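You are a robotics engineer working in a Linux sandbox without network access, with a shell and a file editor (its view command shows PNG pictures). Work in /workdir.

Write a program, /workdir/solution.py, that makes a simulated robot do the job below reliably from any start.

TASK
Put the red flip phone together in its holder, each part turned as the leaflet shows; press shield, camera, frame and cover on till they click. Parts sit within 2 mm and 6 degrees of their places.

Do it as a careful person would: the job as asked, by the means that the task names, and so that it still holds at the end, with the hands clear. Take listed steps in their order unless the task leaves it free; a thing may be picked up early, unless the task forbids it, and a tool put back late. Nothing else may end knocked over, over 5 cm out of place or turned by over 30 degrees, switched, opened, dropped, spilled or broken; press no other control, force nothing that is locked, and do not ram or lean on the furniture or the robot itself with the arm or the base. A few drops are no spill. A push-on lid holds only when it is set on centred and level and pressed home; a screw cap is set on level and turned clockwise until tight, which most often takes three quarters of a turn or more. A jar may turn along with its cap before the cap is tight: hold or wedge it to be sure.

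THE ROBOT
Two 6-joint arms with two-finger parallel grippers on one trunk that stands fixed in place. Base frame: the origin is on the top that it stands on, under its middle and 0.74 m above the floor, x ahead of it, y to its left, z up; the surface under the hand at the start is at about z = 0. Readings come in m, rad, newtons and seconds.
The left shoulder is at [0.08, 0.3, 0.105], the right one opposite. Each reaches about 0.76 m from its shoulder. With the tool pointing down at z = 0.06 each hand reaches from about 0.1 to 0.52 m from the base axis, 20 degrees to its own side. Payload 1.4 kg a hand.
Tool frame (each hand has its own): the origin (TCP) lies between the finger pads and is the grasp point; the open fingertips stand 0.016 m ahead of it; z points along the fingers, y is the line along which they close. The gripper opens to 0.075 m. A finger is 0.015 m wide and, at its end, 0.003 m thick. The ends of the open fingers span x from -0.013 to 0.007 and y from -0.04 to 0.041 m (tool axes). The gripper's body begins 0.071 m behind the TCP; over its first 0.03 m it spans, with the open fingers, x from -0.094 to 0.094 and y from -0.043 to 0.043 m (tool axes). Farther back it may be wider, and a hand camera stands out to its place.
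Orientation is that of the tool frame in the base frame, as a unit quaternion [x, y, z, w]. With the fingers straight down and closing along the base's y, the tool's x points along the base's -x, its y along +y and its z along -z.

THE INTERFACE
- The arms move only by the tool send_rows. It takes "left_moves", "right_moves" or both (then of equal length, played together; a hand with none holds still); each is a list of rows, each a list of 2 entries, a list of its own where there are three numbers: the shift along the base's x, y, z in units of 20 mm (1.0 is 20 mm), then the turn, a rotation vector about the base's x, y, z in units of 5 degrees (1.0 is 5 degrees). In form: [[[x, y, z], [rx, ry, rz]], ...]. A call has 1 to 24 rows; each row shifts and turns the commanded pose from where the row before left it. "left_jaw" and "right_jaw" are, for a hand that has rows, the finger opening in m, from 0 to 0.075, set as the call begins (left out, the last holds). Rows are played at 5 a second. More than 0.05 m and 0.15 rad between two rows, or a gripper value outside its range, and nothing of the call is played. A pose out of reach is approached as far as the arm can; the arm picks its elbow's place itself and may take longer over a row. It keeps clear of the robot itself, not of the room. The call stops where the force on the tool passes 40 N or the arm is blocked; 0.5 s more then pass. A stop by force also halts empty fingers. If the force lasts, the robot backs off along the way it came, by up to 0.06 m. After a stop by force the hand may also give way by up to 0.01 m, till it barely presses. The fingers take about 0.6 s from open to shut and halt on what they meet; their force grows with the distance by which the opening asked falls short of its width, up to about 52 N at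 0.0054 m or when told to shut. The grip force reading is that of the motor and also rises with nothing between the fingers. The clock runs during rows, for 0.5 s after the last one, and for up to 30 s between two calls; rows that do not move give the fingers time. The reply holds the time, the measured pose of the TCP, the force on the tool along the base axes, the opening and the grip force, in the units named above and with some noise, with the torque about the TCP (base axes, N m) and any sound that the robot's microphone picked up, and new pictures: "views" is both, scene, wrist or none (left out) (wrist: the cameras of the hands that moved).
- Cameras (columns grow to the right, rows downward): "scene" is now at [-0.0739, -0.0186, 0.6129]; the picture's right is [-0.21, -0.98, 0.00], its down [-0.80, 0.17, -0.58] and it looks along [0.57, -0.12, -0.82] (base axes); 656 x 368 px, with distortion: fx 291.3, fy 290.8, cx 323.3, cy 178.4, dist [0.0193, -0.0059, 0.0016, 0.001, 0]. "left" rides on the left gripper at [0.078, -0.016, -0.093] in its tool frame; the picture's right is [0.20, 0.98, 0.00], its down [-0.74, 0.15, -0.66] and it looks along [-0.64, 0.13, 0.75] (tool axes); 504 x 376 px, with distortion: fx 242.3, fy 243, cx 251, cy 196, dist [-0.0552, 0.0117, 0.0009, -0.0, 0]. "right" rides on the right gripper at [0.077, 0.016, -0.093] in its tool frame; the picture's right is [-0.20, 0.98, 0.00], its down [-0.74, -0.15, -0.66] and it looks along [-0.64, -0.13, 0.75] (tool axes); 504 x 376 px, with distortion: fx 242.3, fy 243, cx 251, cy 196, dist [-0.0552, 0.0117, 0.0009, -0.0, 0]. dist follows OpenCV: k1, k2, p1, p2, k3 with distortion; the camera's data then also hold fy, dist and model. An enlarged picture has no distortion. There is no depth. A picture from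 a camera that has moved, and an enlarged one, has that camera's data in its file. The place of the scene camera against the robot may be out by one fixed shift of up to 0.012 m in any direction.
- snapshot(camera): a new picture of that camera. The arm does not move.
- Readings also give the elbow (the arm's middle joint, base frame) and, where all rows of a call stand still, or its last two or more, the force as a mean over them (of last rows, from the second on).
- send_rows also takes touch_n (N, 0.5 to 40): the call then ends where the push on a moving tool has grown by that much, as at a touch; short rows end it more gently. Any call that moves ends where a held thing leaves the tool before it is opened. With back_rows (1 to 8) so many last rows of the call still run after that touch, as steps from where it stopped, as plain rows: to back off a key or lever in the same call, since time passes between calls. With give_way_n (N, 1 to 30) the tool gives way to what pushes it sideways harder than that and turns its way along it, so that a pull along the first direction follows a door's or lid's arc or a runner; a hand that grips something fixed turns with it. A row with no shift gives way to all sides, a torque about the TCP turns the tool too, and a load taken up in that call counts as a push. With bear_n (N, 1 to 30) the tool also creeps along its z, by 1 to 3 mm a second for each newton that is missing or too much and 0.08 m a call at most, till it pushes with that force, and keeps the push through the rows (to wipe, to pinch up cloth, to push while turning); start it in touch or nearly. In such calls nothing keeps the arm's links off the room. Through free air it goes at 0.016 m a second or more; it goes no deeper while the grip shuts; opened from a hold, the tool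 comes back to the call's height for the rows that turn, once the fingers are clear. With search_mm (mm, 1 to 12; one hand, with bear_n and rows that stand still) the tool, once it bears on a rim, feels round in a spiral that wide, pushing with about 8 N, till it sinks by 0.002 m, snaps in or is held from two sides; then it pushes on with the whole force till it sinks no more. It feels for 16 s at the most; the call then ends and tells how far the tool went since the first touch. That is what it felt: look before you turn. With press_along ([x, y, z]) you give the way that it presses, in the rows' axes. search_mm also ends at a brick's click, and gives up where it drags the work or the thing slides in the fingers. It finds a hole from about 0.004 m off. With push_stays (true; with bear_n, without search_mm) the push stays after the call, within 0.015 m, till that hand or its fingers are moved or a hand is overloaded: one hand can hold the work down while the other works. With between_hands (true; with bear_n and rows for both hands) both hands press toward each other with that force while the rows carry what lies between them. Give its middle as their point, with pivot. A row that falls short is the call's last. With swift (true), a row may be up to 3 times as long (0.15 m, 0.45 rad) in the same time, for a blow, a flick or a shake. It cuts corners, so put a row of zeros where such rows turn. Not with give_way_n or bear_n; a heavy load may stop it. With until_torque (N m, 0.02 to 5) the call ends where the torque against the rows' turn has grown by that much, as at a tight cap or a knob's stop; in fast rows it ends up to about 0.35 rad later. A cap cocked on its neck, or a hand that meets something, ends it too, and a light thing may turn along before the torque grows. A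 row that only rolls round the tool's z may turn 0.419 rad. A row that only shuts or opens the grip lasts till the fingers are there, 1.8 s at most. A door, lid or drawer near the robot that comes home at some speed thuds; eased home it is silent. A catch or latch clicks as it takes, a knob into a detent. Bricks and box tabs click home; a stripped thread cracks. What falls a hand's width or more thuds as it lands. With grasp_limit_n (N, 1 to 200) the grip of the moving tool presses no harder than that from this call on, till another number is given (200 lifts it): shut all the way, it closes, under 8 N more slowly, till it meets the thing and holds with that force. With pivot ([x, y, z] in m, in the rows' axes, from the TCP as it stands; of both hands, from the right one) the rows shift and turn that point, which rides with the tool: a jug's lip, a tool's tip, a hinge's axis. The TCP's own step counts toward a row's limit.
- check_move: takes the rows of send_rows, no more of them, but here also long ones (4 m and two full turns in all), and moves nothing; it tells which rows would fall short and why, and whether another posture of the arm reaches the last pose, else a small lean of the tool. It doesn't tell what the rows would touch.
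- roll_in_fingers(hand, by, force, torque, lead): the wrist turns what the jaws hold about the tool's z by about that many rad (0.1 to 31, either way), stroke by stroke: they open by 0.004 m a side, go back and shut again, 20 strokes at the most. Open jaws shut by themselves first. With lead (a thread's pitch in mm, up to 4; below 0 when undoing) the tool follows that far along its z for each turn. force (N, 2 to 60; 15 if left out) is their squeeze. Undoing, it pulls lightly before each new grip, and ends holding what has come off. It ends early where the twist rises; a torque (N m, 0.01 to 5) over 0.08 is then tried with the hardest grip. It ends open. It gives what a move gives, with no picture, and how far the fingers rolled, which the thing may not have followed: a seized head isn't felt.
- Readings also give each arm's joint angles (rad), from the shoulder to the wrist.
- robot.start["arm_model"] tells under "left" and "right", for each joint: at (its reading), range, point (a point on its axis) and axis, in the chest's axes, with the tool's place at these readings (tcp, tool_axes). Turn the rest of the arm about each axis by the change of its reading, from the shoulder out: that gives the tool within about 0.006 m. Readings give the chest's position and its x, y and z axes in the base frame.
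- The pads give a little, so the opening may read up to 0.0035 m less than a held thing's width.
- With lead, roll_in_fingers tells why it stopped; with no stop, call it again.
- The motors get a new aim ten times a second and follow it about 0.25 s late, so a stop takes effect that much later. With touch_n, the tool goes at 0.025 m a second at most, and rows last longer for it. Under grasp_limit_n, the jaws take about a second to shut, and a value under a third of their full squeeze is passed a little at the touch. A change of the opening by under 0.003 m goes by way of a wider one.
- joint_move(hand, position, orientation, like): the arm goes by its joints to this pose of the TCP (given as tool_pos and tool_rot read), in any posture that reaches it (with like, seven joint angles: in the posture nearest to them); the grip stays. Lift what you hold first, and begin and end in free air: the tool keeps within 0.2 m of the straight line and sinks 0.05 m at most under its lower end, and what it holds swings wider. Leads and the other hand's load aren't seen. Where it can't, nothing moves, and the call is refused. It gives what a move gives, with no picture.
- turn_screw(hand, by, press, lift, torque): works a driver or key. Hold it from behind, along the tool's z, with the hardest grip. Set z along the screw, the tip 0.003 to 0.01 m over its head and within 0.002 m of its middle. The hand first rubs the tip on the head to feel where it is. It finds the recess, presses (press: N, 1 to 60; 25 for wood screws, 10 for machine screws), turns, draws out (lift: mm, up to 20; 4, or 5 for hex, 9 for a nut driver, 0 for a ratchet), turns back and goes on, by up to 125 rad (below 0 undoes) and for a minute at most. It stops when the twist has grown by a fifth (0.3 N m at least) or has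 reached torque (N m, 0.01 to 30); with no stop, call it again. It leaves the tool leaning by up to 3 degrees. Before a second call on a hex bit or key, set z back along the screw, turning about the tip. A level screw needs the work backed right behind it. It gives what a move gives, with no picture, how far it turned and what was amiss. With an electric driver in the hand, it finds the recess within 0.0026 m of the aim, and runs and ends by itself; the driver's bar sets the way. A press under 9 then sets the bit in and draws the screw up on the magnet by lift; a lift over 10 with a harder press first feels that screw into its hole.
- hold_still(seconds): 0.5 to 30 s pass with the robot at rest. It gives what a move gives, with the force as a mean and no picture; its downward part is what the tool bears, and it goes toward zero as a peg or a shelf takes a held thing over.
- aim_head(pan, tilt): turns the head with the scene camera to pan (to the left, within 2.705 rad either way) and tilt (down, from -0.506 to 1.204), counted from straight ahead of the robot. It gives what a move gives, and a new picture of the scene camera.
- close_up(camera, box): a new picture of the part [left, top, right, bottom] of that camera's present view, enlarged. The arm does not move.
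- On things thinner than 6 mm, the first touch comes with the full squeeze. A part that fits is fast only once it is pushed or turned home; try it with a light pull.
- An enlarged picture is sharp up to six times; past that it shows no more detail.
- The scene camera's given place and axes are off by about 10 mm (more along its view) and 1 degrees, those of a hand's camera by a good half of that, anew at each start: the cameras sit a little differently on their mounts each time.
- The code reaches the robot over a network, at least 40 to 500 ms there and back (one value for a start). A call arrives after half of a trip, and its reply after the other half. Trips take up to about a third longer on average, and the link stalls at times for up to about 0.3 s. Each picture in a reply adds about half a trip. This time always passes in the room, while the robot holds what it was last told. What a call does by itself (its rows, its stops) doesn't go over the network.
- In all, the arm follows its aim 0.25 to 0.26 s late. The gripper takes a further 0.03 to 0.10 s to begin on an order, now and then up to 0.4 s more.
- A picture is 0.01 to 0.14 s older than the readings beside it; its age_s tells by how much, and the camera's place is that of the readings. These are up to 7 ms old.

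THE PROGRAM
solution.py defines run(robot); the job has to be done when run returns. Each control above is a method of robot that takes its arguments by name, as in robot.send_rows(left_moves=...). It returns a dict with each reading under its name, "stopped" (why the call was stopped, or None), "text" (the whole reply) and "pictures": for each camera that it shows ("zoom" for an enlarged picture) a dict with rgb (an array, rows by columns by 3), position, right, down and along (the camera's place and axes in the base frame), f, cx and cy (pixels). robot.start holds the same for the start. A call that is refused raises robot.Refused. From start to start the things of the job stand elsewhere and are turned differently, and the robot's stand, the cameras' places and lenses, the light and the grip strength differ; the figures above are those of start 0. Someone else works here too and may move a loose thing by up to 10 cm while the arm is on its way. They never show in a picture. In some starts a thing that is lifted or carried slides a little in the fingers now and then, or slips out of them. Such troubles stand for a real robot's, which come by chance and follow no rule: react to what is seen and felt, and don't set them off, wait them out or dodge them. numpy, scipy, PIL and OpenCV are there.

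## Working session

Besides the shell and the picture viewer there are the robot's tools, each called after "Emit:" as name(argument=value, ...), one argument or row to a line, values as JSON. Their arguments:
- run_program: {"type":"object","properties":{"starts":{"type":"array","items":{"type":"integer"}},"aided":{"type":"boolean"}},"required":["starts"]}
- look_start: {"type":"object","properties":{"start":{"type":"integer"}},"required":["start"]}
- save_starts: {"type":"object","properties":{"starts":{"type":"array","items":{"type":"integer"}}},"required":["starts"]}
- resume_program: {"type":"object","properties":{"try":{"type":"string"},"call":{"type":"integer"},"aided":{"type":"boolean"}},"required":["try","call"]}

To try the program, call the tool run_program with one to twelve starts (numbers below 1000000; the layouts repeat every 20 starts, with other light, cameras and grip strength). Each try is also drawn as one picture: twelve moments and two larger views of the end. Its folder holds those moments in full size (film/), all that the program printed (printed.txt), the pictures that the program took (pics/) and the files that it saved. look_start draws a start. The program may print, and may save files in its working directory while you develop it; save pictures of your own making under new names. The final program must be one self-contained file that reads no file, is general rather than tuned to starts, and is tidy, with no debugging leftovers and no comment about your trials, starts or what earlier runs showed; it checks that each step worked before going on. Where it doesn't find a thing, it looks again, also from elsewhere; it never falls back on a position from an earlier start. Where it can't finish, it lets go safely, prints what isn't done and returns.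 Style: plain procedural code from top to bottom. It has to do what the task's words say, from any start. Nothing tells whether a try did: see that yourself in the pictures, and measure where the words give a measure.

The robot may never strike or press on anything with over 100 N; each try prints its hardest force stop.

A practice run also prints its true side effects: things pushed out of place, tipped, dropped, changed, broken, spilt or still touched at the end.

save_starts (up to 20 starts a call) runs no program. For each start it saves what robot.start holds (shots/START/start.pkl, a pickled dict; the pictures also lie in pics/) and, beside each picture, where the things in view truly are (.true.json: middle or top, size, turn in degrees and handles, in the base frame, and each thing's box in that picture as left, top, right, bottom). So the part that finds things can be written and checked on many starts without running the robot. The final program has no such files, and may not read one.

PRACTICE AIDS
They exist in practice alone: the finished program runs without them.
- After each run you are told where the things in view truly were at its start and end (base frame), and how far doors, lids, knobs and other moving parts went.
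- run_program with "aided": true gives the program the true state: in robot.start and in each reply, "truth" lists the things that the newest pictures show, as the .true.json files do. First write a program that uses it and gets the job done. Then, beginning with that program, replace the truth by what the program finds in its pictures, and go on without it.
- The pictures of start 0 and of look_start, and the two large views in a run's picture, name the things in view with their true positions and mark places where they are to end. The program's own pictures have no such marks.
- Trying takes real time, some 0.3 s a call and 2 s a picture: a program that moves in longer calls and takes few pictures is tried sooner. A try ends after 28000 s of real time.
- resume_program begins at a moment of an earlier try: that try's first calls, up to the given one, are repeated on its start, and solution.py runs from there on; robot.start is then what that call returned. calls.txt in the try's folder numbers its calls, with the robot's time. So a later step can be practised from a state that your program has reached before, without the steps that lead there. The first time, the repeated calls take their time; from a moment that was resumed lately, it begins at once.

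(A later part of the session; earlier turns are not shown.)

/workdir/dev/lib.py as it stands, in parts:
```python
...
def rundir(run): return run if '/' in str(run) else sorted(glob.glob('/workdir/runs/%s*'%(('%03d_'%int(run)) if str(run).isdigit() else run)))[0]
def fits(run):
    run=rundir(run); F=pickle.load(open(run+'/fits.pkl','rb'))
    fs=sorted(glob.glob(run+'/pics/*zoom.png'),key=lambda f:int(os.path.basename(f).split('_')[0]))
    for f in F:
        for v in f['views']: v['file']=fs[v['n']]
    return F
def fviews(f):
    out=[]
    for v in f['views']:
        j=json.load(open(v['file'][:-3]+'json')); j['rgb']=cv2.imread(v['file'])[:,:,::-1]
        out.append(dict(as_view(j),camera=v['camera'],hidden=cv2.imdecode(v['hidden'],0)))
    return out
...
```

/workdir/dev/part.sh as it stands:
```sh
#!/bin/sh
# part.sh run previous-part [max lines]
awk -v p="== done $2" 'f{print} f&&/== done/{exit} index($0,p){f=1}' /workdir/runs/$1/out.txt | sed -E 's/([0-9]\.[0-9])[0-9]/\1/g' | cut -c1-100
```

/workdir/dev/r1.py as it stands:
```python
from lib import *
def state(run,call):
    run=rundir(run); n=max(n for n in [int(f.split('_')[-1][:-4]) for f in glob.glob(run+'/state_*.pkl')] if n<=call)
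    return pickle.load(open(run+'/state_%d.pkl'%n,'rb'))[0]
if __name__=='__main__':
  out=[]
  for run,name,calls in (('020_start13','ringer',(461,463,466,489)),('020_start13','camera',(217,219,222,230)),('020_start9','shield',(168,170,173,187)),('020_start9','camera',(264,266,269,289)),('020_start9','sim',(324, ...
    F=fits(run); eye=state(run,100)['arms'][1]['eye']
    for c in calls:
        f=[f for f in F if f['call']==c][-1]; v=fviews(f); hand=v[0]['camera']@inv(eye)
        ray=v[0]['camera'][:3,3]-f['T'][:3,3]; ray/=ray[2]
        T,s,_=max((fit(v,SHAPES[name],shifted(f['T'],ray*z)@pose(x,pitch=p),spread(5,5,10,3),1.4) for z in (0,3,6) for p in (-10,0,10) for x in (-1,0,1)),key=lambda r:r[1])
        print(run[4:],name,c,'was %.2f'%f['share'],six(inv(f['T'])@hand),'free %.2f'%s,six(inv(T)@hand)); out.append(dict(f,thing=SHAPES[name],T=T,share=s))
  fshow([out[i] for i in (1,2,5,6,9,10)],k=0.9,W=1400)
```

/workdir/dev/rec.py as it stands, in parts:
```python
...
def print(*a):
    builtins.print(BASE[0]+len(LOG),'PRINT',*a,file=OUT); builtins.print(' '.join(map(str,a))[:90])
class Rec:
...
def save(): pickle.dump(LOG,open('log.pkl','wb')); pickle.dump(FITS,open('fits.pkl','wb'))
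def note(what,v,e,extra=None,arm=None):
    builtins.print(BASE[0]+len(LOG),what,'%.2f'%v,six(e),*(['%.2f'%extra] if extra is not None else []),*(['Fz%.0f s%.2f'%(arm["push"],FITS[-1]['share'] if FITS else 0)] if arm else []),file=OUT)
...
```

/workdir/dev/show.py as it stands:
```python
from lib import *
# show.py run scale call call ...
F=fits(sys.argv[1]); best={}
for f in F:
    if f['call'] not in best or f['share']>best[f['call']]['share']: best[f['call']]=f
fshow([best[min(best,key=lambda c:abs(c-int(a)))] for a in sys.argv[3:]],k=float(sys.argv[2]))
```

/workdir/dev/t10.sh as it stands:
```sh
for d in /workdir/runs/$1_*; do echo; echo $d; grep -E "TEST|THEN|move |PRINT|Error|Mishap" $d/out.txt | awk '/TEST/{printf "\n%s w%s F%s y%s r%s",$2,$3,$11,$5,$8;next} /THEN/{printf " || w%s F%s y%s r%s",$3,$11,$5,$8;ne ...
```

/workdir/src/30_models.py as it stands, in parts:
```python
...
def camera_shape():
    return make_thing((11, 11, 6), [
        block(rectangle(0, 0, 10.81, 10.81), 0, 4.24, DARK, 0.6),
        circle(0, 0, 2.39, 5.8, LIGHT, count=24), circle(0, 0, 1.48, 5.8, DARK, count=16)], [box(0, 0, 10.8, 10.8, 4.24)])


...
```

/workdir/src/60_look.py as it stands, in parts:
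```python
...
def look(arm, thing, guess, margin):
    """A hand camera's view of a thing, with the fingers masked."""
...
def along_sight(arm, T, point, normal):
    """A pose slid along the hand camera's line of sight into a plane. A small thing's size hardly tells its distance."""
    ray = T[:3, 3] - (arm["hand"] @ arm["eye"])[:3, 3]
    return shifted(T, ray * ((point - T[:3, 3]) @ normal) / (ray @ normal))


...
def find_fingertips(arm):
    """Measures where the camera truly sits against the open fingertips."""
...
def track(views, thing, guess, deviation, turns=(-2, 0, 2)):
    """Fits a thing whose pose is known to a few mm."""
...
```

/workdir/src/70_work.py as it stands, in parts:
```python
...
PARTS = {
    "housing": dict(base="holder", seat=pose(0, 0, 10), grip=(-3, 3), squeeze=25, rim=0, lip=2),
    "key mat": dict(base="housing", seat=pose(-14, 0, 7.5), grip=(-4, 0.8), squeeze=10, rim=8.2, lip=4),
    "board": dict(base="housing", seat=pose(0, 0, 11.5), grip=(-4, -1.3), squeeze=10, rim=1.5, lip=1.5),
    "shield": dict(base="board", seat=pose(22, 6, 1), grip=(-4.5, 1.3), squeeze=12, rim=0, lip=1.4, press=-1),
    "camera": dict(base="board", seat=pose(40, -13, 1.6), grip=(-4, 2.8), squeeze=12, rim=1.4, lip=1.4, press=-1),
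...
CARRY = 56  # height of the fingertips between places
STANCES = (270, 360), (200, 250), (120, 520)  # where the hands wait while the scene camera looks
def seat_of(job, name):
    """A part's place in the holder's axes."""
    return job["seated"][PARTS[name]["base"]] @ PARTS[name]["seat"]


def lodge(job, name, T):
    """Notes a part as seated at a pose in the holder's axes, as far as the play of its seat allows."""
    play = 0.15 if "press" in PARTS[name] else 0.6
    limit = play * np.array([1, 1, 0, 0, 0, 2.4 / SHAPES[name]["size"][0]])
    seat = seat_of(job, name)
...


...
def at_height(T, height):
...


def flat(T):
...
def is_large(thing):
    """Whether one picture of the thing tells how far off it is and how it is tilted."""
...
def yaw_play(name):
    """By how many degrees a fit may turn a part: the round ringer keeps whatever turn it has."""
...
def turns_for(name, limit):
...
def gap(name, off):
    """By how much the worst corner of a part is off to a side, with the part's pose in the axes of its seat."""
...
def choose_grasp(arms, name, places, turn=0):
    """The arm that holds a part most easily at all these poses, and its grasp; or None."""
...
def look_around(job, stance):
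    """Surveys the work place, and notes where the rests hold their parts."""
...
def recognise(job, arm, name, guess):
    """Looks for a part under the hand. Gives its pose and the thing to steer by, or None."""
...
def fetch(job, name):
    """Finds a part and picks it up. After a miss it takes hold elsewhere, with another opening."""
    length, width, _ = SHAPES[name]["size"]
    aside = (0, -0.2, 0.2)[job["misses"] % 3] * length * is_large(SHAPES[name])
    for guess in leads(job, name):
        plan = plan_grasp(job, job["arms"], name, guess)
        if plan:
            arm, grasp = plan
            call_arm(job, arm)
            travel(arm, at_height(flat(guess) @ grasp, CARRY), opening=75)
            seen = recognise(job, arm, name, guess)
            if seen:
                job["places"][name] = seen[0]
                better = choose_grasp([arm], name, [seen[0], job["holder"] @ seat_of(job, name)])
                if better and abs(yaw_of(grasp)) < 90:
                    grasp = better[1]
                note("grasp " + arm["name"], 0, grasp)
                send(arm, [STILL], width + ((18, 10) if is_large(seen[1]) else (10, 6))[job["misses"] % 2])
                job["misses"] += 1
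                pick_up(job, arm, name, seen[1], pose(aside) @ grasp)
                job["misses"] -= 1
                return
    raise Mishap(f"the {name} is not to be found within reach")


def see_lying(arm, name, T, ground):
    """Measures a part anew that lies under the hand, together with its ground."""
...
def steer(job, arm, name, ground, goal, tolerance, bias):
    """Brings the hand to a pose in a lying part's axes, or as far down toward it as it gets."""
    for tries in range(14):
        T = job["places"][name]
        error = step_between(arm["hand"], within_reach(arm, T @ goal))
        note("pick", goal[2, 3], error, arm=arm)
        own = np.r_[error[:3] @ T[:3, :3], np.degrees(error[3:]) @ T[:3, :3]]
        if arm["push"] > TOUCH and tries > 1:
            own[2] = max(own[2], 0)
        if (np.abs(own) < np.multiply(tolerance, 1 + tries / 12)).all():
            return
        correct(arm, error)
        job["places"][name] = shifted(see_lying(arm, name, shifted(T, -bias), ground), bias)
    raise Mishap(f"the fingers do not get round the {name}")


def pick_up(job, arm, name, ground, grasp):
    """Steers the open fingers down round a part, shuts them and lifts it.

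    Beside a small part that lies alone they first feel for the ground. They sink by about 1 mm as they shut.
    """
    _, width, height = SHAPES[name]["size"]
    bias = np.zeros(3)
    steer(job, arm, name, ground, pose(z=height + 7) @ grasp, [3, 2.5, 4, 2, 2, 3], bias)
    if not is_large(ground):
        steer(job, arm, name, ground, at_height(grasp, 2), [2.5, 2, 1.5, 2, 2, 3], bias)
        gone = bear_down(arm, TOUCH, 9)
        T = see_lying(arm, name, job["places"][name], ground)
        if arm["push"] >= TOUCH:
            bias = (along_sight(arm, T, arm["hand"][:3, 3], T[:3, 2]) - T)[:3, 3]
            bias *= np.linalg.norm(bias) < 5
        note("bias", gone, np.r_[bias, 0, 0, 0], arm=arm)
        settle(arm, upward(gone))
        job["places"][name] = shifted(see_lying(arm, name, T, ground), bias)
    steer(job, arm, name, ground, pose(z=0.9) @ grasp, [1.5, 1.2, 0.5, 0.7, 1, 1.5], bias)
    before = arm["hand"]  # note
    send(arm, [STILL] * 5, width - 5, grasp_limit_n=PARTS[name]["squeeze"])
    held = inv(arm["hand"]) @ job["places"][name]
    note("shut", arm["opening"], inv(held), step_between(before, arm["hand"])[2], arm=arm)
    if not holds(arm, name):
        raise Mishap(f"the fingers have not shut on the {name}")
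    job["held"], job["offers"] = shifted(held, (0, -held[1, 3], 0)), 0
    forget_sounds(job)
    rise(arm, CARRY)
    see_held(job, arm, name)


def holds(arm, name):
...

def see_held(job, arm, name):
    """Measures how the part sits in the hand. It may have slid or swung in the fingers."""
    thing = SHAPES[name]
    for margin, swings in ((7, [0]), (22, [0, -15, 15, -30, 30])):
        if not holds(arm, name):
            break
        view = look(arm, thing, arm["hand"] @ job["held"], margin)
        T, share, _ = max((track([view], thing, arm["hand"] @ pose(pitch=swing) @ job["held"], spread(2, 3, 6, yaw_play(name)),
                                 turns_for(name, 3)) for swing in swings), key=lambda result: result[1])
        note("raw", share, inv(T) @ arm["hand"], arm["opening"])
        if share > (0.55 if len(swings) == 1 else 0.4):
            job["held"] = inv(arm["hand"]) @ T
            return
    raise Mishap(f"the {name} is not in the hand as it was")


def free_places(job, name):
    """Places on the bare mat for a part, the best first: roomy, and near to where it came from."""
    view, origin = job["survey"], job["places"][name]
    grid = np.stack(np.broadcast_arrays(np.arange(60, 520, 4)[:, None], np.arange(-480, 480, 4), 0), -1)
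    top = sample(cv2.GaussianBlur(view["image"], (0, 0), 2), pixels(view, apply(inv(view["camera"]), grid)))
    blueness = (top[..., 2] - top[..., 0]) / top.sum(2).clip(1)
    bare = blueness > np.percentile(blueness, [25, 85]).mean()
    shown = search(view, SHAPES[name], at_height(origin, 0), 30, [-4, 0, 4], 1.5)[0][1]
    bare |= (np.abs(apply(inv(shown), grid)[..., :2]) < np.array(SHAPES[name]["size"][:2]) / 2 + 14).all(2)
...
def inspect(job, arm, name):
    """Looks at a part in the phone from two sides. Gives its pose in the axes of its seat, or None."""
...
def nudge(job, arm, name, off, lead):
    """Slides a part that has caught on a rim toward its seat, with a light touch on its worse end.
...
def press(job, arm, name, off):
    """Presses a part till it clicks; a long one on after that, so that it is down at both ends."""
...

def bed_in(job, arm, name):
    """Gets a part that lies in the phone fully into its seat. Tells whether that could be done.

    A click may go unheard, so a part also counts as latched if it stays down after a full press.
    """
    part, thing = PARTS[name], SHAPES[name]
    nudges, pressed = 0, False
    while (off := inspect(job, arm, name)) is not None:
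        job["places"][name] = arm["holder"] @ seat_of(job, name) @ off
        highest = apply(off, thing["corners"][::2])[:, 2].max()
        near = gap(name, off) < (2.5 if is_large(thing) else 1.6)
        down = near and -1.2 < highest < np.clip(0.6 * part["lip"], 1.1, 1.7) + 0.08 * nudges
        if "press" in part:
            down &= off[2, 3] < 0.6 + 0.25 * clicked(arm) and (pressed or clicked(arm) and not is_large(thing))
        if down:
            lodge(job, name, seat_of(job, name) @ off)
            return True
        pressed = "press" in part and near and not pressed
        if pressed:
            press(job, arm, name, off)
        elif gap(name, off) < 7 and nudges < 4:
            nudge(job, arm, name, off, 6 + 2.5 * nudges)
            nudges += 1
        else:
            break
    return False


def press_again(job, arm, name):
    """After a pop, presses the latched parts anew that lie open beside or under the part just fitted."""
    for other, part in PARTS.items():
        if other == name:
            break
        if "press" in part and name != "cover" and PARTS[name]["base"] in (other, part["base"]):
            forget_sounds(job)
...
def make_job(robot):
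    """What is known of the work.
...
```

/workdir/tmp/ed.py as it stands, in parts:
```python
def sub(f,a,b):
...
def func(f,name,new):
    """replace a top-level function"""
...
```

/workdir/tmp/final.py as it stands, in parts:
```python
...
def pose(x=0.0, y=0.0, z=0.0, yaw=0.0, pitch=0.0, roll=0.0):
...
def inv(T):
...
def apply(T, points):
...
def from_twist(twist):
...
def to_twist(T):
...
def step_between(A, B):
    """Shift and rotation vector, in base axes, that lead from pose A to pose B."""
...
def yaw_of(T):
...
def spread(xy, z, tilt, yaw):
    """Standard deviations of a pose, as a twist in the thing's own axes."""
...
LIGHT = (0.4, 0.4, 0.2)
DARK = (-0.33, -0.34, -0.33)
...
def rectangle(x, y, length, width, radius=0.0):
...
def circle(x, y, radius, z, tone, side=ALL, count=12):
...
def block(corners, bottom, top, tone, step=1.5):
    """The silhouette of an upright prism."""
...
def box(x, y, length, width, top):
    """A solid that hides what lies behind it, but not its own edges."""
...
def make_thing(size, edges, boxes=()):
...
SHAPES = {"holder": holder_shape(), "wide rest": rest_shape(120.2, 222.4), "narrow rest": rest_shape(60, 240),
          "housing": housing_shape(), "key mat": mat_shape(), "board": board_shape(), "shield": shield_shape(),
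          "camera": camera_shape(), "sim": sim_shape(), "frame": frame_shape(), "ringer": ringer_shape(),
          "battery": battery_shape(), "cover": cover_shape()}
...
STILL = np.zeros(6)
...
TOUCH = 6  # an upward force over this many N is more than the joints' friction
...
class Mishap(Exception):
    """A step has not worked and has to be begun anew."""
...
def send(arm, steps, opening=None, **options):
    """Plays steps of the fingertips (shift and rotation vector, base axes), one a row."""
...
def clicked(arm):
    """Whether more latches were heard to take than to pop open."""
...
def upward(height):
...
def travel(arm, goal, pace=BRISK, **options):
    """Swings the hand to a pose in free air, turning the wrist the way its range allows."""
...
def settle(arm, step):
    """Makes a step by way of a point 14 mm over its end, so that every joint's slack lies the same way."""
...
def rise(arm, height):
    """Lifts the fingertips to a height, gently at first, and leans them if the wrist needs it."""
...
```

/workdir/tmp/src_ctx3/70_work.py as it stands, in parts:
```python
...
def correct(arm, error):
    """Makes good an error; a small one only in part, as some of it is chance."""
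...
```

View /workdir/tmp/a.png

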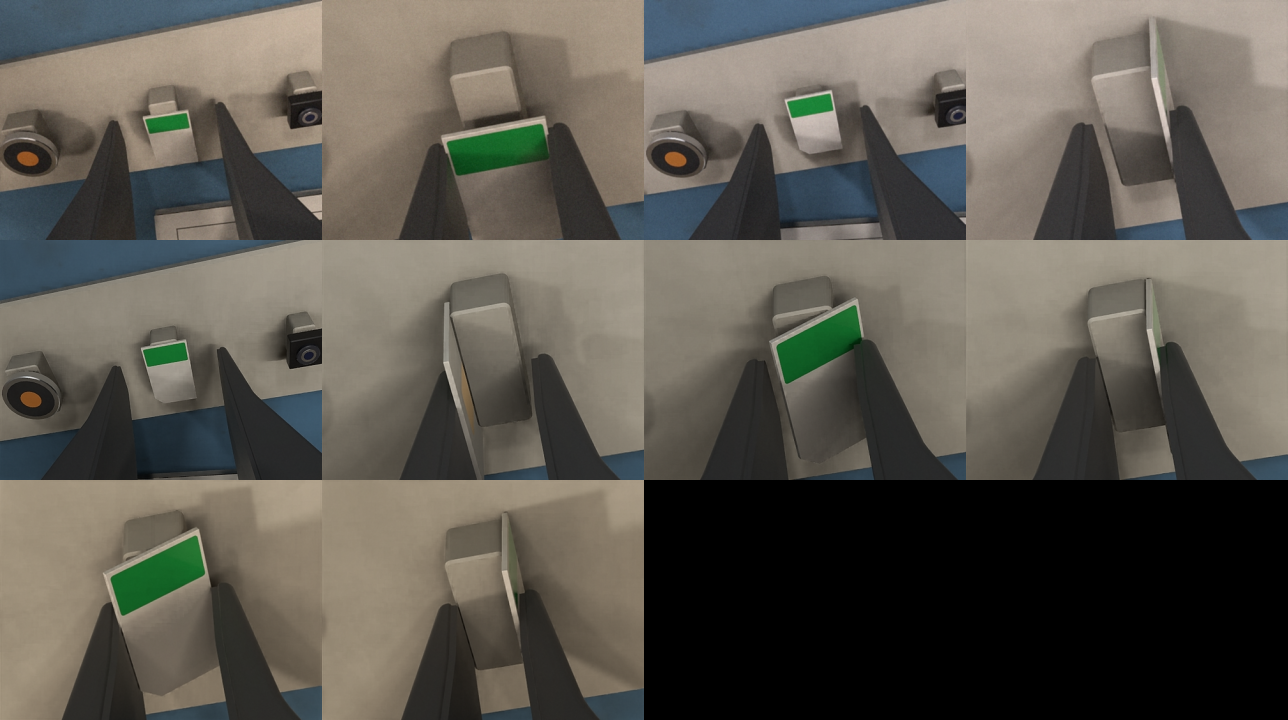

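```bash
cd /workdir
dev/part.sh 024_start38 "key mat" | head -64 | cut -c1-95
```

```text
133 on rest 0.8 [-0.0 0.0 0.0 | -0.0 -0.0 -0.1] 0.6
133 grasp left 0.0 [-4.0 0.0 -1.3 | 0.0 -4.0 0.0]
134 pick 8.7 [23.5 -0.3 -36.2 | 2.8 1.6 -5.6] Fz-0 s0.8
136 pick 8.7 [0.6 -1.0 -0.3 | -0.3 1.0 0.2] Fz2 s0.8
136 pick -0.4 [0.6 -1.0 -9.4 | -0.3 1.0 0.2] Fz2 s0.8
138 pick -0.4 [-0.1 0.1 -0.4 | -0.3 0.3 0.4] Fz1 s0.8
139 shut 45.4 [-4.7 0.6 -1.8 | 0.0 -4.0 -0.3] -1.9 Fz0 s0.8
141 raw 0.8 [-4.7 0.2 -2.2 | 0.4 -4.0 -0.4] 45.4
142    ! send_rows ['stopped in row 9 (left hand): the held thing left the tool; the commanded 
142 PRINT board: stopped in row 9 (left hand): the held thing left the tool; the commanded pose
146 on rest 0.3 [-0.0 0.0 -0.0 | -0.0 0.0 0.0] 0.3
146 alone 0.7 [339.0 244.3 7.5 | -12.4 -2.9 17.5]
147 closer 0.8 [339.2 244.7 7.2 | -12.2 -3.0 17.5]
147 grasp left 0.0 [-4.0 0.0 -1.3 | 0.0 -4.0 0.0]
148 pick 8.7 [-6.2 56.1 -41.2 | -11.6 -3.8 8.3] Fz-1 s0.8
150 pick 8.7 [-4.2 -0.7 -2.9 | -0.2 0.8 0.5] Fz6 s0.8
152 pick 8.7 [0.1 -0.2 -2.5 | -0.2 0.5 0.5] Fz13 s0.8
152 pick -0.4 [0.7 -2.0 -11.4 | -0.2 0.5 0.5] Fz13 s0.8
154 pick -0.4 [-0.8 -0.8 -11.9 | -0.0 0.3 0.4] Fz4 s0.8
156 pick -0.4 [-1.2 -1.1 -11.6 | 0.4 0.6 -0.0] Fz28 s0.8
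158 pick -0.4 [1.0 -0.0 -11.2 | -0.3 -0.2 0.4] Fz16 s0.8
160 pick -0.4 [0.4 -0.5 -11.4 | -0.2 0.0 0.1] Fz9 s0.8
162 pick -0.4 [-0.3 0.2 -11.9 | 0.1 0.0 -0.0] Fz3 s0.8
164 pick -0.4 [-2.2 -0.0 -11.7 | 0.5 0.4 -0.4] Fz28 s0.8
166 pick -0.4 [2.6 -0.2 -11.1 | -0.2 -0.3 0.0] Fz18 s0.8
167 shut 41.0 [-7.0 8.0 10.2 | 2.5 -3.5 -0.1] -2.3 Fz12 s0.8
167 PRINT board: the fingers have not shut on the board
172 on rest 0.9 [0.0 0.0 -0.0 | -0.0 0.0 0.0] 0.0
172 alone 0.9 [334.8 244.5 7.5 | -11.5 -2.4 17.6]
173 closer 0.8 [334.7 244.6 7.6 | -11.7 -2.4 17.6]
173 grasp left 0.0 [-4.0 0.0 -1.3 | 0.0 -4.0 0.0]
174 pick 8.7 [-18.2 -4.2 -42.1 | -10.4 -4.0 -0.6] Fz0 s0.8
176 pick 8.7 [0.3 -2.0 -1.7 | -0.7 -0.3 -0.6] Fz2 s0.8
176 pick -0.4 [0.9 -3.7 -10.6 | -0.7 -0.3 -0.6] Fz2 s0.8
178 pick -0.4 [1.0 -2.0 -10.6 | 0.2 0.0 -0.6] Fz28 s0.8
180 pick -0.4 [2.0 -1.3 -10.3 | -0.3 -0.7 0.0] Fz15 s0.8
181 shut 41.3 [-25.7 5.7 9.4 | 1.7 -3.6 -0.1] -1.8 Fz14 s0.8
181 PRINT board: the fingers have not shut on the board
186 on rest 0.9 [-0.0 -0.0 -0.0 | -0.0 -0.0 0.0] 0.1
186 alone 0.9 [334.9 244.5 7.6 | -11.4 -2.3 17.7]
187 closer 0.8 [335.0 244.4 7.8 | -11.7 -2.3 17.6]
187 grasp left 0.0 [-4.0 0.0 -1.3 | 0.0 -4.0 0.0]
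188 pick 8.7 [20.1 9.8 -41.1 | -10.4 -4.2 -0.0] Fz1 s0.8
190 pick 8.7 [1.0 0.7 -2.7 | -0.4 -0.4 -0.3] Fz2 s0.8
190 pick -0.4 [1.6 -1.0 -11.6 | -0.4 -0.4 -0.3] Fz2 s0.8
192 pick -0.4 [0.2 -3.8 -10.8 | -1.0 -0.0 -0.2] Fz27 s0.8
194 pick -0.4 [2.5 0.6 -11.6 | 0.3 -0.3 0.2] Fz16 s0.8
196 pick -0.4 [-0.7 0.7 -9.8 | -0.2 0.1 0.4] Fz2 s0.8
198 pick -0.4 [-1.5 3.4 -3.3 | 0.7 0.2 0.2] Fz8 s0.8
200 pick -0.4 [-1.4 -2.4 -11.0 | -0.6 0.4 -0.0] Fz26 s0.8
201 shut 42.7 [18.3 8.1 11.2 | 2.6 -4.8 -0.2] -1.3 Fz26 s0.8
202 PRINT board: the board is not in the hand as it was
207 on rest 0.8 [-0.0 -0.0 -0.0 | -0.0 0.0 0.0] 0.1
207 alone 0.9 [334.5 244.1 7.4 | -11.5 -2.3 17.7]
208 closer 0.8 [334.4 244.2 7.5 | -11.7 -2.3 17.6]
208 grasp left 0.0 [-4.0 0.0 -1.3 | 0.0 -4.0 0.0]
209 pick 8.7 [0.9 2.9 -41.7 | -10.6 -4.1 -0.1] Fz1 s0.8
211 pick 8.7 [0.5 0.0 -2.8 | -0.3 -0.4 -0.4] Fz2 s0.8
211 pick -0.4 [1.2 -1.6 -11.7 | -0.3 -0.4 -0.4] Fz2 s0.8
213 pick -0.4 [2.0 -1.7 -10.5 | -0.1 0.2 -0.3] Fz26 s0.8
215 pick -0.4 [0.6 -0.3 -6.8 | -0.1 0.0 0.3] Fz3 s0.8
217 pick -0.4 [-0.2 1.4 -1.9 | 0.0 -0.1 0.2] Fz8 s0.8
219 pick -0.4 [-0.5 1.3 -2.2 | 0.5 0.1 0.1] Fz4 s0.8
221 pick -0.4 [-0.4 1.3 -1.9 | 0.1 0.0 0.1] Fz10 s0.8
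```

```bash
cd /workdir && dev/part.sh 024_start38 "key mat" | grep -E " shut [0-9]|closer" | awk '/closer/{c=$4" "$5" "$6" r"$8" p"$9" y"$10;next}{print $1,$3,$4,$5,$6,"|",c}' | tail -n +5; cd dev; python3 show.py 024_start38 0.9 146 147 166 221; grep -n -i -E "pedestal|stand" m1.py | head
```

```text
226 41.3 [-2.6 6.6 9.6 | [334.4 244.2 7.5 r-11.7 p-2.3 y17.6]
245 42.7 [-23.2 7.4 11.2 | [334.5 243.6 7.8 r-11.6 p-2.2 y17.8]
284 40.8 [-26.4 10.3 8.0 | [303.6 80.3 13.0 r0.7 p0.8 y-3.4]
302 41.3 [14.1 1.9 0.3 | [331.6 254.0 7.1 r0.4 p-0.4 y18.3]
318 58.6 [-3.7 1.4 8.4 | [329.1 253.5 2.2 r11.5 p1.1 y21.9]
339 41.8 [-25.0 -2.9 9.0 | [328.7 254.1 1.9 r11.5 p1.0 y22.1]
361 56.4 [15.8 1.8 8.5 | [328.7 253.7 2.0 r11.6 p1.1 y22.0]
```

View /workdir/tmp/a.png

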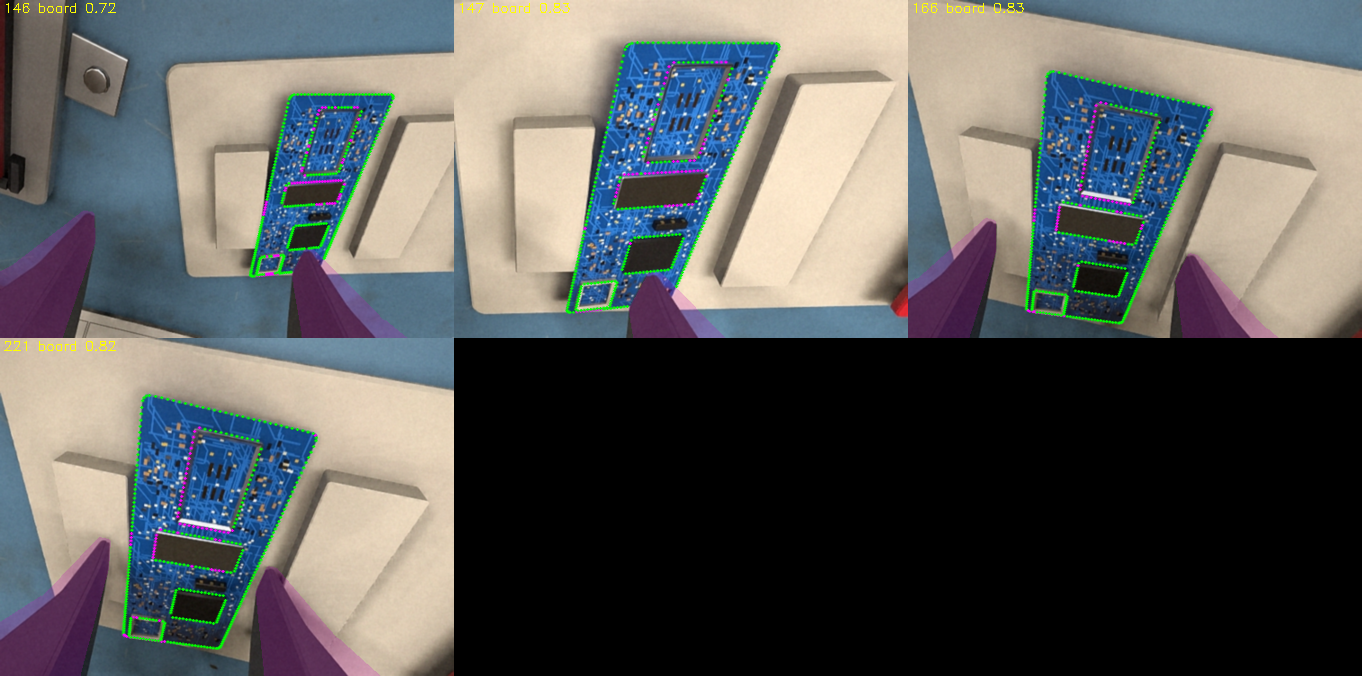

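```bash
cd /workdir && python3 - <<'E'
import glob,re,numpy as np
names=['hou','key','boa','shi','cam','sim','fra','rin','bat','cov','']; R={}
for d in sorted(glob.glob('/workdir/runs/024_*')):
    k=0; prev=None
    for l in open(d+'/out.txt'):
        if '== done' in l: k+=1
        if ' shut ' in l and 'PRINT' not in l: prev=None; n=0
        if ' raw ' in l:
            v=np.array([float(x) for x in re.findall(r'-?\d+\.\d+',l)]); n+=1
            if prev is not None and names[k]!='cam':
                dv=v-prev
                if np.abs(dv[1:4]).max()>1.3 or np.abs(dv[4:7]).max()>3: R.setdefault(k,[]).append('%s %s:%s n%d s%.2f %s'%(names[k],d[-2:],l.split()[0],n,v[0],np.round(dv[1:7],1)))
            prev=v
for k in sorted(R): print('\n'.join(R[k][:9]),len(R[k]))
E
```

```text
hou 42:70 n2 s0.81 [-0.   0.1  7.   0.6  1.6  0.3] 1
boa 38:248 n2 s0.42 [-18.    0.8   1.9  -5.5 -31.7   3.2]
boa 42:175 n5 s0.67 [ 2.3  0.1 -3.1 -1.4 -1.3 -0.2]
boa 42:178 n6 s0.63 [-1.9 -0.   2.6  2.4  1.1  0.2] 3
shi 42:212 n2 s0.99 [0.3 0.  1.8 2.7 0.9 0.2] 1
rin 37:374 n5 s0.92 [ 0.1  0.  -0.2 -0.  -3.   0. ] 1
```

```bash
cd /workdir/dev && cat > w9.py <<'E'
from lib import *
import re
def camera_shape():
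    return make_thing((11, 11, 6), [
        block(rectangle(0, 0, 10.81, 10.81), 0, 4.24, DARK, 0.8),
        circle(0, 0, 2.39, 5.8, LIGHT, count=36), circle(0, 0, 1.48, 5.8, DARK, count=28)], [box(0, 0, 10.8, 10.8, 4.24)])
SHAPES['camera']=camera_shape()
name=sys.argv[1]; thing=SHAPES[name]
for run in sys.argv[2:]:
    F={f['call']:f for f in fits(run) if f['key'][1]==thing['size']}; k=0; rows=[]; first=True
    for l in open(rundir(run)+'/out.txt'):
        if '== done' in l: k+=1
        if k==len(PARTS) or list(PARTS)[k]!=name: continue
        if ' shut ' in l: first=True
        if ' raw ' in l:
            f=F[int(l.split()[0])]; v=fviews(f)[0]; n=[float(x) for x in re.findall(r'-?\d+\.\d+',l)]
            hand=f['T']@from_twist(np.r_[n[1:4],np.radians(n[4:7])])
            if first: held=inv(hand)@f['T']
            dev=spread(2,3,6,6) if first else np.r_[0.02,0.3,3,np.radians([0.5,0.5,0.1])]
            T,share,_=track([v],thing,hand@held,dev,[0]); held=inv(hand)@T
            if first: h0=held
            first=False; t=to_twist(inv(h0)@held); rows.append([share,*t[:3],*np.degrees(t[3:])])
    r=np.array(rows); print(run,len(r),'min',r.min(0),'max',r.max(0))
E
python3 w9.py camera 024_start31 024_start48 024_start42 024_start50 024_start56; python3 w9.py sim 024_start34 024_start43; python3 w9.py shield 024_start42 024_start48;  python3 w9.py ringer 024_start37 024_start50
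```

```text
024_start31 43 min [ 0.74 -0.   -0.25 -0.09 -0.88 -0.26 -0.  ] max [1.   0.01 0.01 0.   0.04 0.41 0.02]
024_start48 46 min [ 0.81 -0.   -0.56 -0.13 -1.51 -0.   -0.  ] max [ 1.    0.01  0.56  0.05 -0.    0.87  0.07]
024_start42 22 min [ 0.84  0.   -0.13 -0.17 -0.37 -0.   -0.02] max [1.   0.01 0.18 0.05 0.69 0.34 0.01]
024_start50 27 min [ 0.78 -0.   -0.04 -0.2  -1.12 -0.25 -0.01] max [1.   0.   0.65 0.19 0.21 0.73 0.07]
024_start56 16 min [ 0.85 -0.   -0.03 -0.09 -0.04 -0.03 -0.01] max [ 1.    0.    0.   -0.    0.18  0.18 -0.  ]
024_start34 9 min [ 0.85 -0.   -0.   -0.05 -0.   -0.32 -0.03] max [1.   0.   0.08 0.1  0.22 0.44 0.01]
024_start43 13 min [ 0.88  0.   -0.02 -0.11 -0.13 -0.   -0.32] max [1.   0.   0.   0.   0.   0.42 0.  ]
024_start42 4 min [ 0.84 -1.6   0.   -0.1  -1.97  0.   -0.  ] max [0.98 0.   0.46 0.   0.   0.65 0.06]
024_start48 17 min [ 0.81 -0.01 -0.   -0.   -0.06 -0.27 -0.08] max [1.   0.   0.02 0.09 0.19 0.65 0.  ]
024_start37 9 min [ 0.9  -0.   -0.03 -0.07 -0.12  0.   -0.01] max [1.   0.   0.01 0.01 0.01 5.31 0.  ]
024_start50 5 min [ 0.91 -0.    0.   -0.02 -0.02 -0.17 -0.  ] max [ 1.   -0.    0.01  0.02  0.03  0.01  0.  ]
```

```bash
cd /workdir && for d in runs/023_* runs/024_*; do echo -n "${d#runs/}: "; awk '/== done shield/{f=1;next} f&&/ set /{n++} f&&/(result)/{printf "R(%s %s %s y%s) ",$4,$5,$6,$10} f&&/heard/{printf "%s ",$NF} f&&/ nudge /{printf "nudge "} f&&/ press /{printf "press "} f&&/ pushed /{printf "push "} f&&/== done/{exit} END{print n}' $d/out.txt | sed -E 's/([0-9]\.[0-9])[0-9]/\1/g; s/[][]//g' | cut -c1-200; done
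```

```text
023_start15: 24
023_start2: R(-0.4 -0.5 2.1 y-3.2) snap' press R(-0.2 -0.2 0.2 y-2.9) 6
023_start21: R(-0.1 0.0 1.5 y-0.7) snap' press R(-0.3 -0.2 0.3 y-0.7) 15
023_start23: R(-0.5 0.1 1.6 y0.2) snap' press R(-0.5 -0.1 0.6 y-0.4) 7
023_start24: R(1.3 0.1 0.7 y-1.2) snap' press R(-0.4 -0.1 0.5 y-0.7) 15
023_start28: R(0.0 0.4 1.0 y-6.1) snap' press R(-0.3 0.0 0.0 y-1.5) 15
023_start30: R(-0.2 -0.2 1.4 y-3.2) snap' press R(-0.0 -0.1 0.2 y-3.4) 17
023_start36: 42
023_start39: R(-0.2 -0.5 1.5 y-0.0) snap' press R(-0.4 -0.2 0.3 y-1.3) 15
023_start9: snap' R(-0.3 -0.2 0.1 y-2.4) 5
024_start31: R(2.0 -0.1 2.1 y-7.0) nudge R(-1.4 0.0 0.9 y-5.6) nudge snap' R(-0.2 -0.1 -0.0 y-5.9) 42
024_start34: R(-2.3 1.2 0.8 y-4.5) nudge snap' R(0.1 0.0 -0.6 y-4.4) 18
024_start35: 
024_start37: R(0.4 -0.2 0.7 y-1.2) snap' press R(-0.3 -0.4 0.2 y-1.6) 3
024_start38: 
024_start42: R(3.6 -0.4 1.2 y-1.4) nudge R(-0.1 0.1 1.1 y-4.1) snap' press R(-0.2 -0.0 0.0 y-3.4) 21
024_start43: R(3.2 -0.5 1.6 y-3.3) nudge R(2.3 0.1 1.7 y-0.1) nudge snap' R(-0.0 -0.0 0.1 y0.2) 17
024_start48: R(-0.7 0.0 0.3 y0.7) press R(-0.5 -0.2 0.0 y-1.4) nudge R(-0.7 -0.2 0.2 y-2.0) press R(-2.9 -0.4 0.0 y-1.6) nudge R(-0.5 -0.3 0.1 y-0.9) press R(-0.7 -0.2 0.3 y-1.7) nudge R(-0.5 -0.3 0.0 y-1.2) press
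024_start50: R(-0.3 -0.4 1.2 y-0.7) snap' press R(-0.2 -0.0 0.1 y-0.3) 26
024_start56: R(4.5 -2.4 1.9 y-8.1) nudge R(3.6 -0.2 1.3 y-4.7) nudge R(-0.6 0.1 1.3 y-2.7) snap' press R(-0.3 -0.1 0.1 y0.0) 15
```

```bash
cd /workdir && for d in runs/023_*; do echo -n "${d#runs/}: "; grep -E "== done (board|shield|camera|sim)" $d/out.txt | awk '{printf "%s %s | ",$4,$14}'; awk '/== done shield/{f=1;next} f&&/ set /{s=$0} f&&/ raw /{r=$10} f&&/result/{print s,"inhand",r; exit}' $d/out.txt| cut -c1-80; echo; done | grep -v '^$'; ls runs/024_start31 | head -20; cat dev/w8.py
```

```text
023_start15: board  | shield  | 
023_start2: board  | shield  | camera  | sim  | 271 set 2.01 [0.06 -0.25 1.65 | -0.66 0.48 -0.96] 0.34 Fz5 s0.76 inhand 0.07]
023_start21: board  | shield  | camera  | sim  | 408 set 1.18 [0.94 -0.11 0.75 | -1.51 0.35 -1.54] 1.09 Fz7 s0.86 inhand -1.16]
023_start23: board  | shield  | camera  | sim  | 247 set 4.96 [-0.07 -0.03 4.68 | -0.05 0.77 0.32] 0.11 Fz2 s0.81 inhand -1.37]
023_start24: board  | shield  | camera  | sim  | 403 set 1.00 [0.10 -0.16 1.21 | -0.80 0.12 -0.43] 0.20 Fz1 s0.83 inhand -0.32]
023_start28: board  | shield  | camera  | sim  | 273 set 2.21 [0.21 -0.11 2.02 | -0.23 0.40 1.23] 0.33 Fz4 s0.77 inhand -0.59]
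023_start30: board  | shield  | camera  | sim  | 606 set 3.04 [0.12 0.29 3.13 | 2.01 -2.18 1.13] 0.39 Fz2 s0.77 inhand -4.16]
023_start36: board  | shield  | 
023_start39: board  | shield  | camera  | sim  | 365 set 2.34 [0.13 -0.03 1.76 | 0.41 0.11 -0.25] 0.16 Fz8 s0.84 inhand 0.57]
023_start9: board  | shield  | camera  | sim  | 279 set 0.52 [0.15 0.28 0.10 | 1.49 1.29 0.34] 0.32 Fz5 s0.83 inhand -1.53]
calls.txt
film
film.png
fits.pkl
log.pkl
out.txt
pics
printed.txt
solution.py
state_104.pkl
state_110.pkl
state_122.pkl
state_152.pkl
state_171.pkl
state_182.pkl
state_195.pkl
state_201.pkl
state_217.pkl
state_22.pkl
state_316.pkl
from lib import *
import lib
from r1 import state
def replay(run,F,c,job=None):
    job=job or state(run,c-1); arm=job['arms'][job['arm']=='right']
    fs=[[f for f in F if f['call']==k][0] for k in (c-4,c-3,c-1,c)]; name=fs[0]['tag']; Q=list(fs)
    if 'frame' in job['seated']:
        for n in ('frame','ringer','battery'):
            if n in job['seated']: job['seated'][n][2,3]=seat_of(job,n)[2,3]
    def look(arm,thing,guess,margin):
        f=Q.pop(0); v=fviews(f)[0]
        if margin==10: arm['hand']=v['camera']@inv(arm['eye']); arm['holder']=f['T']
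        return dict(v,camera=arm['hand']@arm['eye'])
    lib.look=look; lib.travel=lambda *a,**k:None; S=[]; lib.note=lambda w,s,*a,**k:S.append(s)
    off=inspect(job,arm,name)
    return job,off,S[-1],name
if __name__=='__main__':
  for r,calls in (('023_start30',(857,884,901,926,939,1075,1097,1132,1145,1223,1416,1438)),('023_start9',(407,432,445,470,594)),('023_start28',(459,482,553,566,625,649)),('023_start24',(518,)),('023_start39',(528,))):
    run=rundir(r); F=fits(run); job=None; last=0
    for c in calls:
        old=[f for f in F if f['call']==c][-1]['T']
        try: job,off,s,name=replay(run,F,c,job if c<last+80 else None)
        except IndexError: print(c,'-'); continue
        last=c; print(r[-2:],c,name,six(old),'-> %.2f'%s,six(off),'hous',to_twist(job['seated']['housing'])[[0,1,5]]*[1,1,57])
```

```bash
cd /workdir && cat > dev/t10.py <<'E'
import glob,re,sys,numpy as np
num=lambda l:[float(x) for x in re.findall(r'-?\d+\.\d+',l)]
for d in sorted(glob.glob('/workdir/runs/%s_*'%sys.argv[1])):
    L=open(d+'/out.txt').read().split('\n'); R={}
    for i,l in enumerate(L):
        if 'PRINT' in l or 'Mishap' in l: print(l[:100])
        if 'TEST' in l and 'THEN' in L[i+2]:
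            p,a,t,b=num(L[i-1]),num(L[i+1]),num(L[i+2]),num(L[i+3]); z=p[0]-p[3]
            R.setdefault(l.split()[1],[]).append('%+.1f%+.1f=%.1f r%.0f'%(a[3],b[3],z+a[3]+b[3]-t[3],t[4]))
    for k in sorted(R): print(d[-2:],k,' | '.join(R[k]))
E
python3 dev/t10.py 029
```

```text
136 PRINT fell
23 TEST0 +3.5-0.7=-0.0 r3 | +3.7+0.2=-0.0 r4 | -0.1+2.0=-1.7 r1 | +3.4-0.2=-0.8 r-0
23 TEST1 +2.0+2.0=-2.6 r-2 | +1.6+1.7=-2.7 r-4 | -0.4+3.3=-2.7 r-4 | +3.4+2.8=0.0 r-2
23 TEST2 +3.6-0.9=-0.2 r-1 | +2.4-0.5=-0.5 r0 | +2.4-0.3=-2.0 r1
71 PRINT fell
30 TEST0 +1.7-0.2=-1.8 r-4 | +1.8+0.8=-0.9 r-3
30 TEST1 +0.4+2.5=-2.2 r-5 | +2.0+1.5=-2.5 r-4
30 TEST2 +1.1+1.1=-0.8 r-4 | +1.8+0.4=-0.9 r-4
```

```bash
cd /workdir && cp -r src tmp/src_ctx6 && cat tmp/ed.py && python3 - <<'E'
import sys; sys.path.insert(0,'tmp')
from ed import *
import inspect; print(inspect.signature(sub))
E
```

```text
def sub(f,a,b):
    s=open(f).read(); assert s.count(a)==1,(f,a,s.count(a)); open(f,'w').write(s.replace(a,b))
def func(f,name,new):
    """replace a top-level function"""
    import re
    s=open(f).read(); m=re.search(r'^def %s\(.*?(?=^\n\n\S|\Z)'%name,s,re.S|re.M); assert m,name
    open(f,'w').write(s[:m.start()]+new.strip('\n')+'\n'+s[m.end():] if new.strip() else s[:m.start()]+s[m.end()+2:])
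(f, a, b)
```

```bash
cd /workdir && python3 - <<'E'
import sys; sys.path.insert(0,'tmp')
from ed import *
W='src/70_work.py'
sub('src/30_models.py','''0, 4.24, DARK, 0.6),
        circle(0, 0, 2.39, 5.8, LIGHT, count=24), circle(0, 0, 1.48, 5.8, DARK, count=16)], [box(0, 0, 10.8, 10.8, 4.24)])''','''0, 4.24, DARK, 0.8),
        circle(0, 0, 2.39, 5.8, LIGHT, count=36), circle(0, 0, 1.48, 5.8, DARK, count=28)],
        [box(0, 0, 10.8, 10.8, 4.24)])''')
func(W,'see_held','''
def see_held(job, arm, name):
    """Measures how the part sits in the hand. It may have slid or swung in the fingers.

    The phone's edges mislead a free fit of a small part, so over the phone it may only slide along the fingers.
    """
    thing, guess = SHAPES[name], arm["hand"] @ job["held"]
    guided = job["offers"] > 0 and not is_large(thing)
    free = spread(2, 3, 6, yaw_play(name))
    for margin, swings, deviation, enough in ((7, [0], spread(0.1, 3, 0.5, 0.1) if guided else free, 0.55),
                                              (22, [0, -15, 15, -30, 30], free, 0.45)):
        if not holds(arm, name):
            break
        view = look(arm, thing, guess, margin)
        T, share, _ = max((track([view], thing, arm["hand"] @ pose(pitch=swing) @ job["held"], deviation,
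                                 turns_for(name, 0 if guided else 3)) for swing in swings), key=lambda result: result[1])
        if guided:
            T = along_sight(arm, T, guess[:3, 3], arm["hand"][:3, 0])
        note("raw", share, inv(T) @ arm["hand"], arm["opening"])
        if share > enough:
            job["held"] = inv(arm["hand"]) @ T
            return
    raise Mishap(f"the {name} is not in the hand as it was")
''')
sub(W,'''    aside = (0, -0.2, 0.2)[job["misses"] % 3] * length''','''    aside = (0, 0, -0.38, 0.33, -0.2, 0.2, -0.38)[job["misses"] % 7] * length''')
sub(W,'''        if arm["push"] > TOUCH and tries > 1:
            own[2] = max(own[2], 0)
''','''        if arm["push"] > TOUCH and tries > 0 and own[2] < -7:
            break
        if arm["push"] > TOUCH and tries > 1:
            own[2] = max(own[2], 0)
''')
sub(W,'''They sink by about 1 mm as they shut.
''','''They sink by about 1 mm as they shut.
    That can tip the SIM card off its narrow stand, so there they start lower and shut while they rise.
''')
sub(W,'''    steer(job, arm, name, ground, pose(z=0.9) @ grasp, [1.5, 1.2, 0.5, 0.7, 1, 1.5], bias)
    before = arm["hand"]  # note
    send(arm, [STILL] * 5, width - 5,''','''    rising = name == "sim" and is_large(ground)
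    steer(job, arm, name, ground, pose(z=-3.5 if rising else 0.9) @ grasp, [1.5, 1.2, 0.5, 0.7, 1, 1.5], bias)
    before = arm["hand"]  # note
    if rising:
        send(arm, [upward(2.5), upward(2)], width + 8, grasp_limit_n=200)
    send(arm, [upward(0.4 * rising)] * 5, width - 5,''')
func(W,'bed_in','''
def bed_in(job, arm, name):
    """Gets a part that lies in the phone fully into its seat. Tells whether that could be done.

    A click may go unheard, so a part also counts as latched if it stays down after a full press.
    The camera would latch askew as well, so it is never slid, and is pressed only if it lies square.
    """
    part, thing = PARTS[name], SHAPES[name]
    nudges, pressed = 0, False
    for tries in range(10):
        off = inspect(job, arm, name)
        if off is None:
            break
        job["places"][name] = arm["holder"] @ seat_of(job, name) @ off
        highest = apply(off, thing["corners"][::2])[:, 2].max()
        near = gap(name, off) < (2.5 if is_large(thing) else 1.6)
        down = near and -1.2 < highest < np.clip(0.6 * part["lip"], 1.1, 1.7) + 0.08 * min(tries, 5)
        if "press" in part:
            down &= off[2, 3] < 0.6 + 0.25 * clicked(arm) and (pressed or clicked(arm) and not is_large(thing))
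        if down:
            lodge(job, name, seat_of(job, name) @ off)
            return True
        pressed = "press" in part and near and not pressed
        if name == "camera":
            pressed = pressed and abs(yaw_of(off)) < 3.3 or near and (clicked(arm) or off[2, 3] < 0.5)
        if pressed:
            press(job, arm, name, off)
        elif name != "camera" and gap(name, off) < 7 and nudges < 4:
            nudge(job, arm, name, off, 6 + 2.5 * nudges)
            nudges += 1
        else:
            break
    return False
''')
E
cat > dev/e10.py <<'E'
def run(robot):
    robot=Rec(robot)
    try:
        job=make_job(robot); arm=job['arms'][1]; find_fingertips(arm); look_around(job,STANCES[0])
        name='sim'; thing=SHAPES[name]; width=15
        grasp=choose_grasp([arm],name,[job['places'][name]])[1]
        guess=job['places'][name]
        travel(arm, at_height(flat(guess) @ grasp, CARRY-15), opening=width+18)
        T,ground=recognise(job,arm,name,guess); job['places'][name]=T; bias=np.zeros(3)
        ground=dict(ground,edges=ground['edges'][ground['edges'][:,10]!=3])
        def measure(tag,before):
            T=job['places'][name]; view=look(arm,thing,T,7)
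            S,share,_=track([view],thing,T,spread(2,1,10,6))
            note(tag,arm['opening'],inv(T)@S,robot.last['right_finger_force']); note('  move',share,step_between(before,arm['hand']))
            return S
        for cycle in range(36):
            steer(job, arm, name, ground, pose(z=-3.5) @ grasp, [1.5, 1.2, 0.8, 0.9, 1, 1.5], bias)
            before=arm['hand']
            send(arm,[upward(2.5),upward(2)],width+8,grasp_limit_n=200)
            note('TEST1',arm['opening'],STILL,0); note('  move',0,step_between(before,arm['hand'])); before=arm['hand']
            send(arm, [upward(0.4)] * 5, width - 5, grasp_limit_n=6)
            S=measure('THEN',before)
            if arm['opening']<13.8: print('fell'); break
            held=inv(arm['hand'])@S
            for k in range(5):
                e=job['places'][name][:3,3]+[0,0,0.6]-(arm['hand']@held)[:3,3]
                if k and np.abs(e[:2]).max()<0.8: break
                if k: correct(arm,np.r_[e,0,0,0])
                else: settle(arm,np.r_[e+[0,0,-4],0,0,0])
                job['places'][name]=see_lying(arm,name,job['places'][name],ground)
            send(arm,[STILL]*3,width+18); settle(arm,upward(-1)); job['places'][name]=see_lying(arm,name,job['places'][name],ground)
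    except Exception: traceback.print_exc(file=OUT)
    save()
E
./build.sh dev/rec.py dev/e10.py
```

```text
(no output)
```

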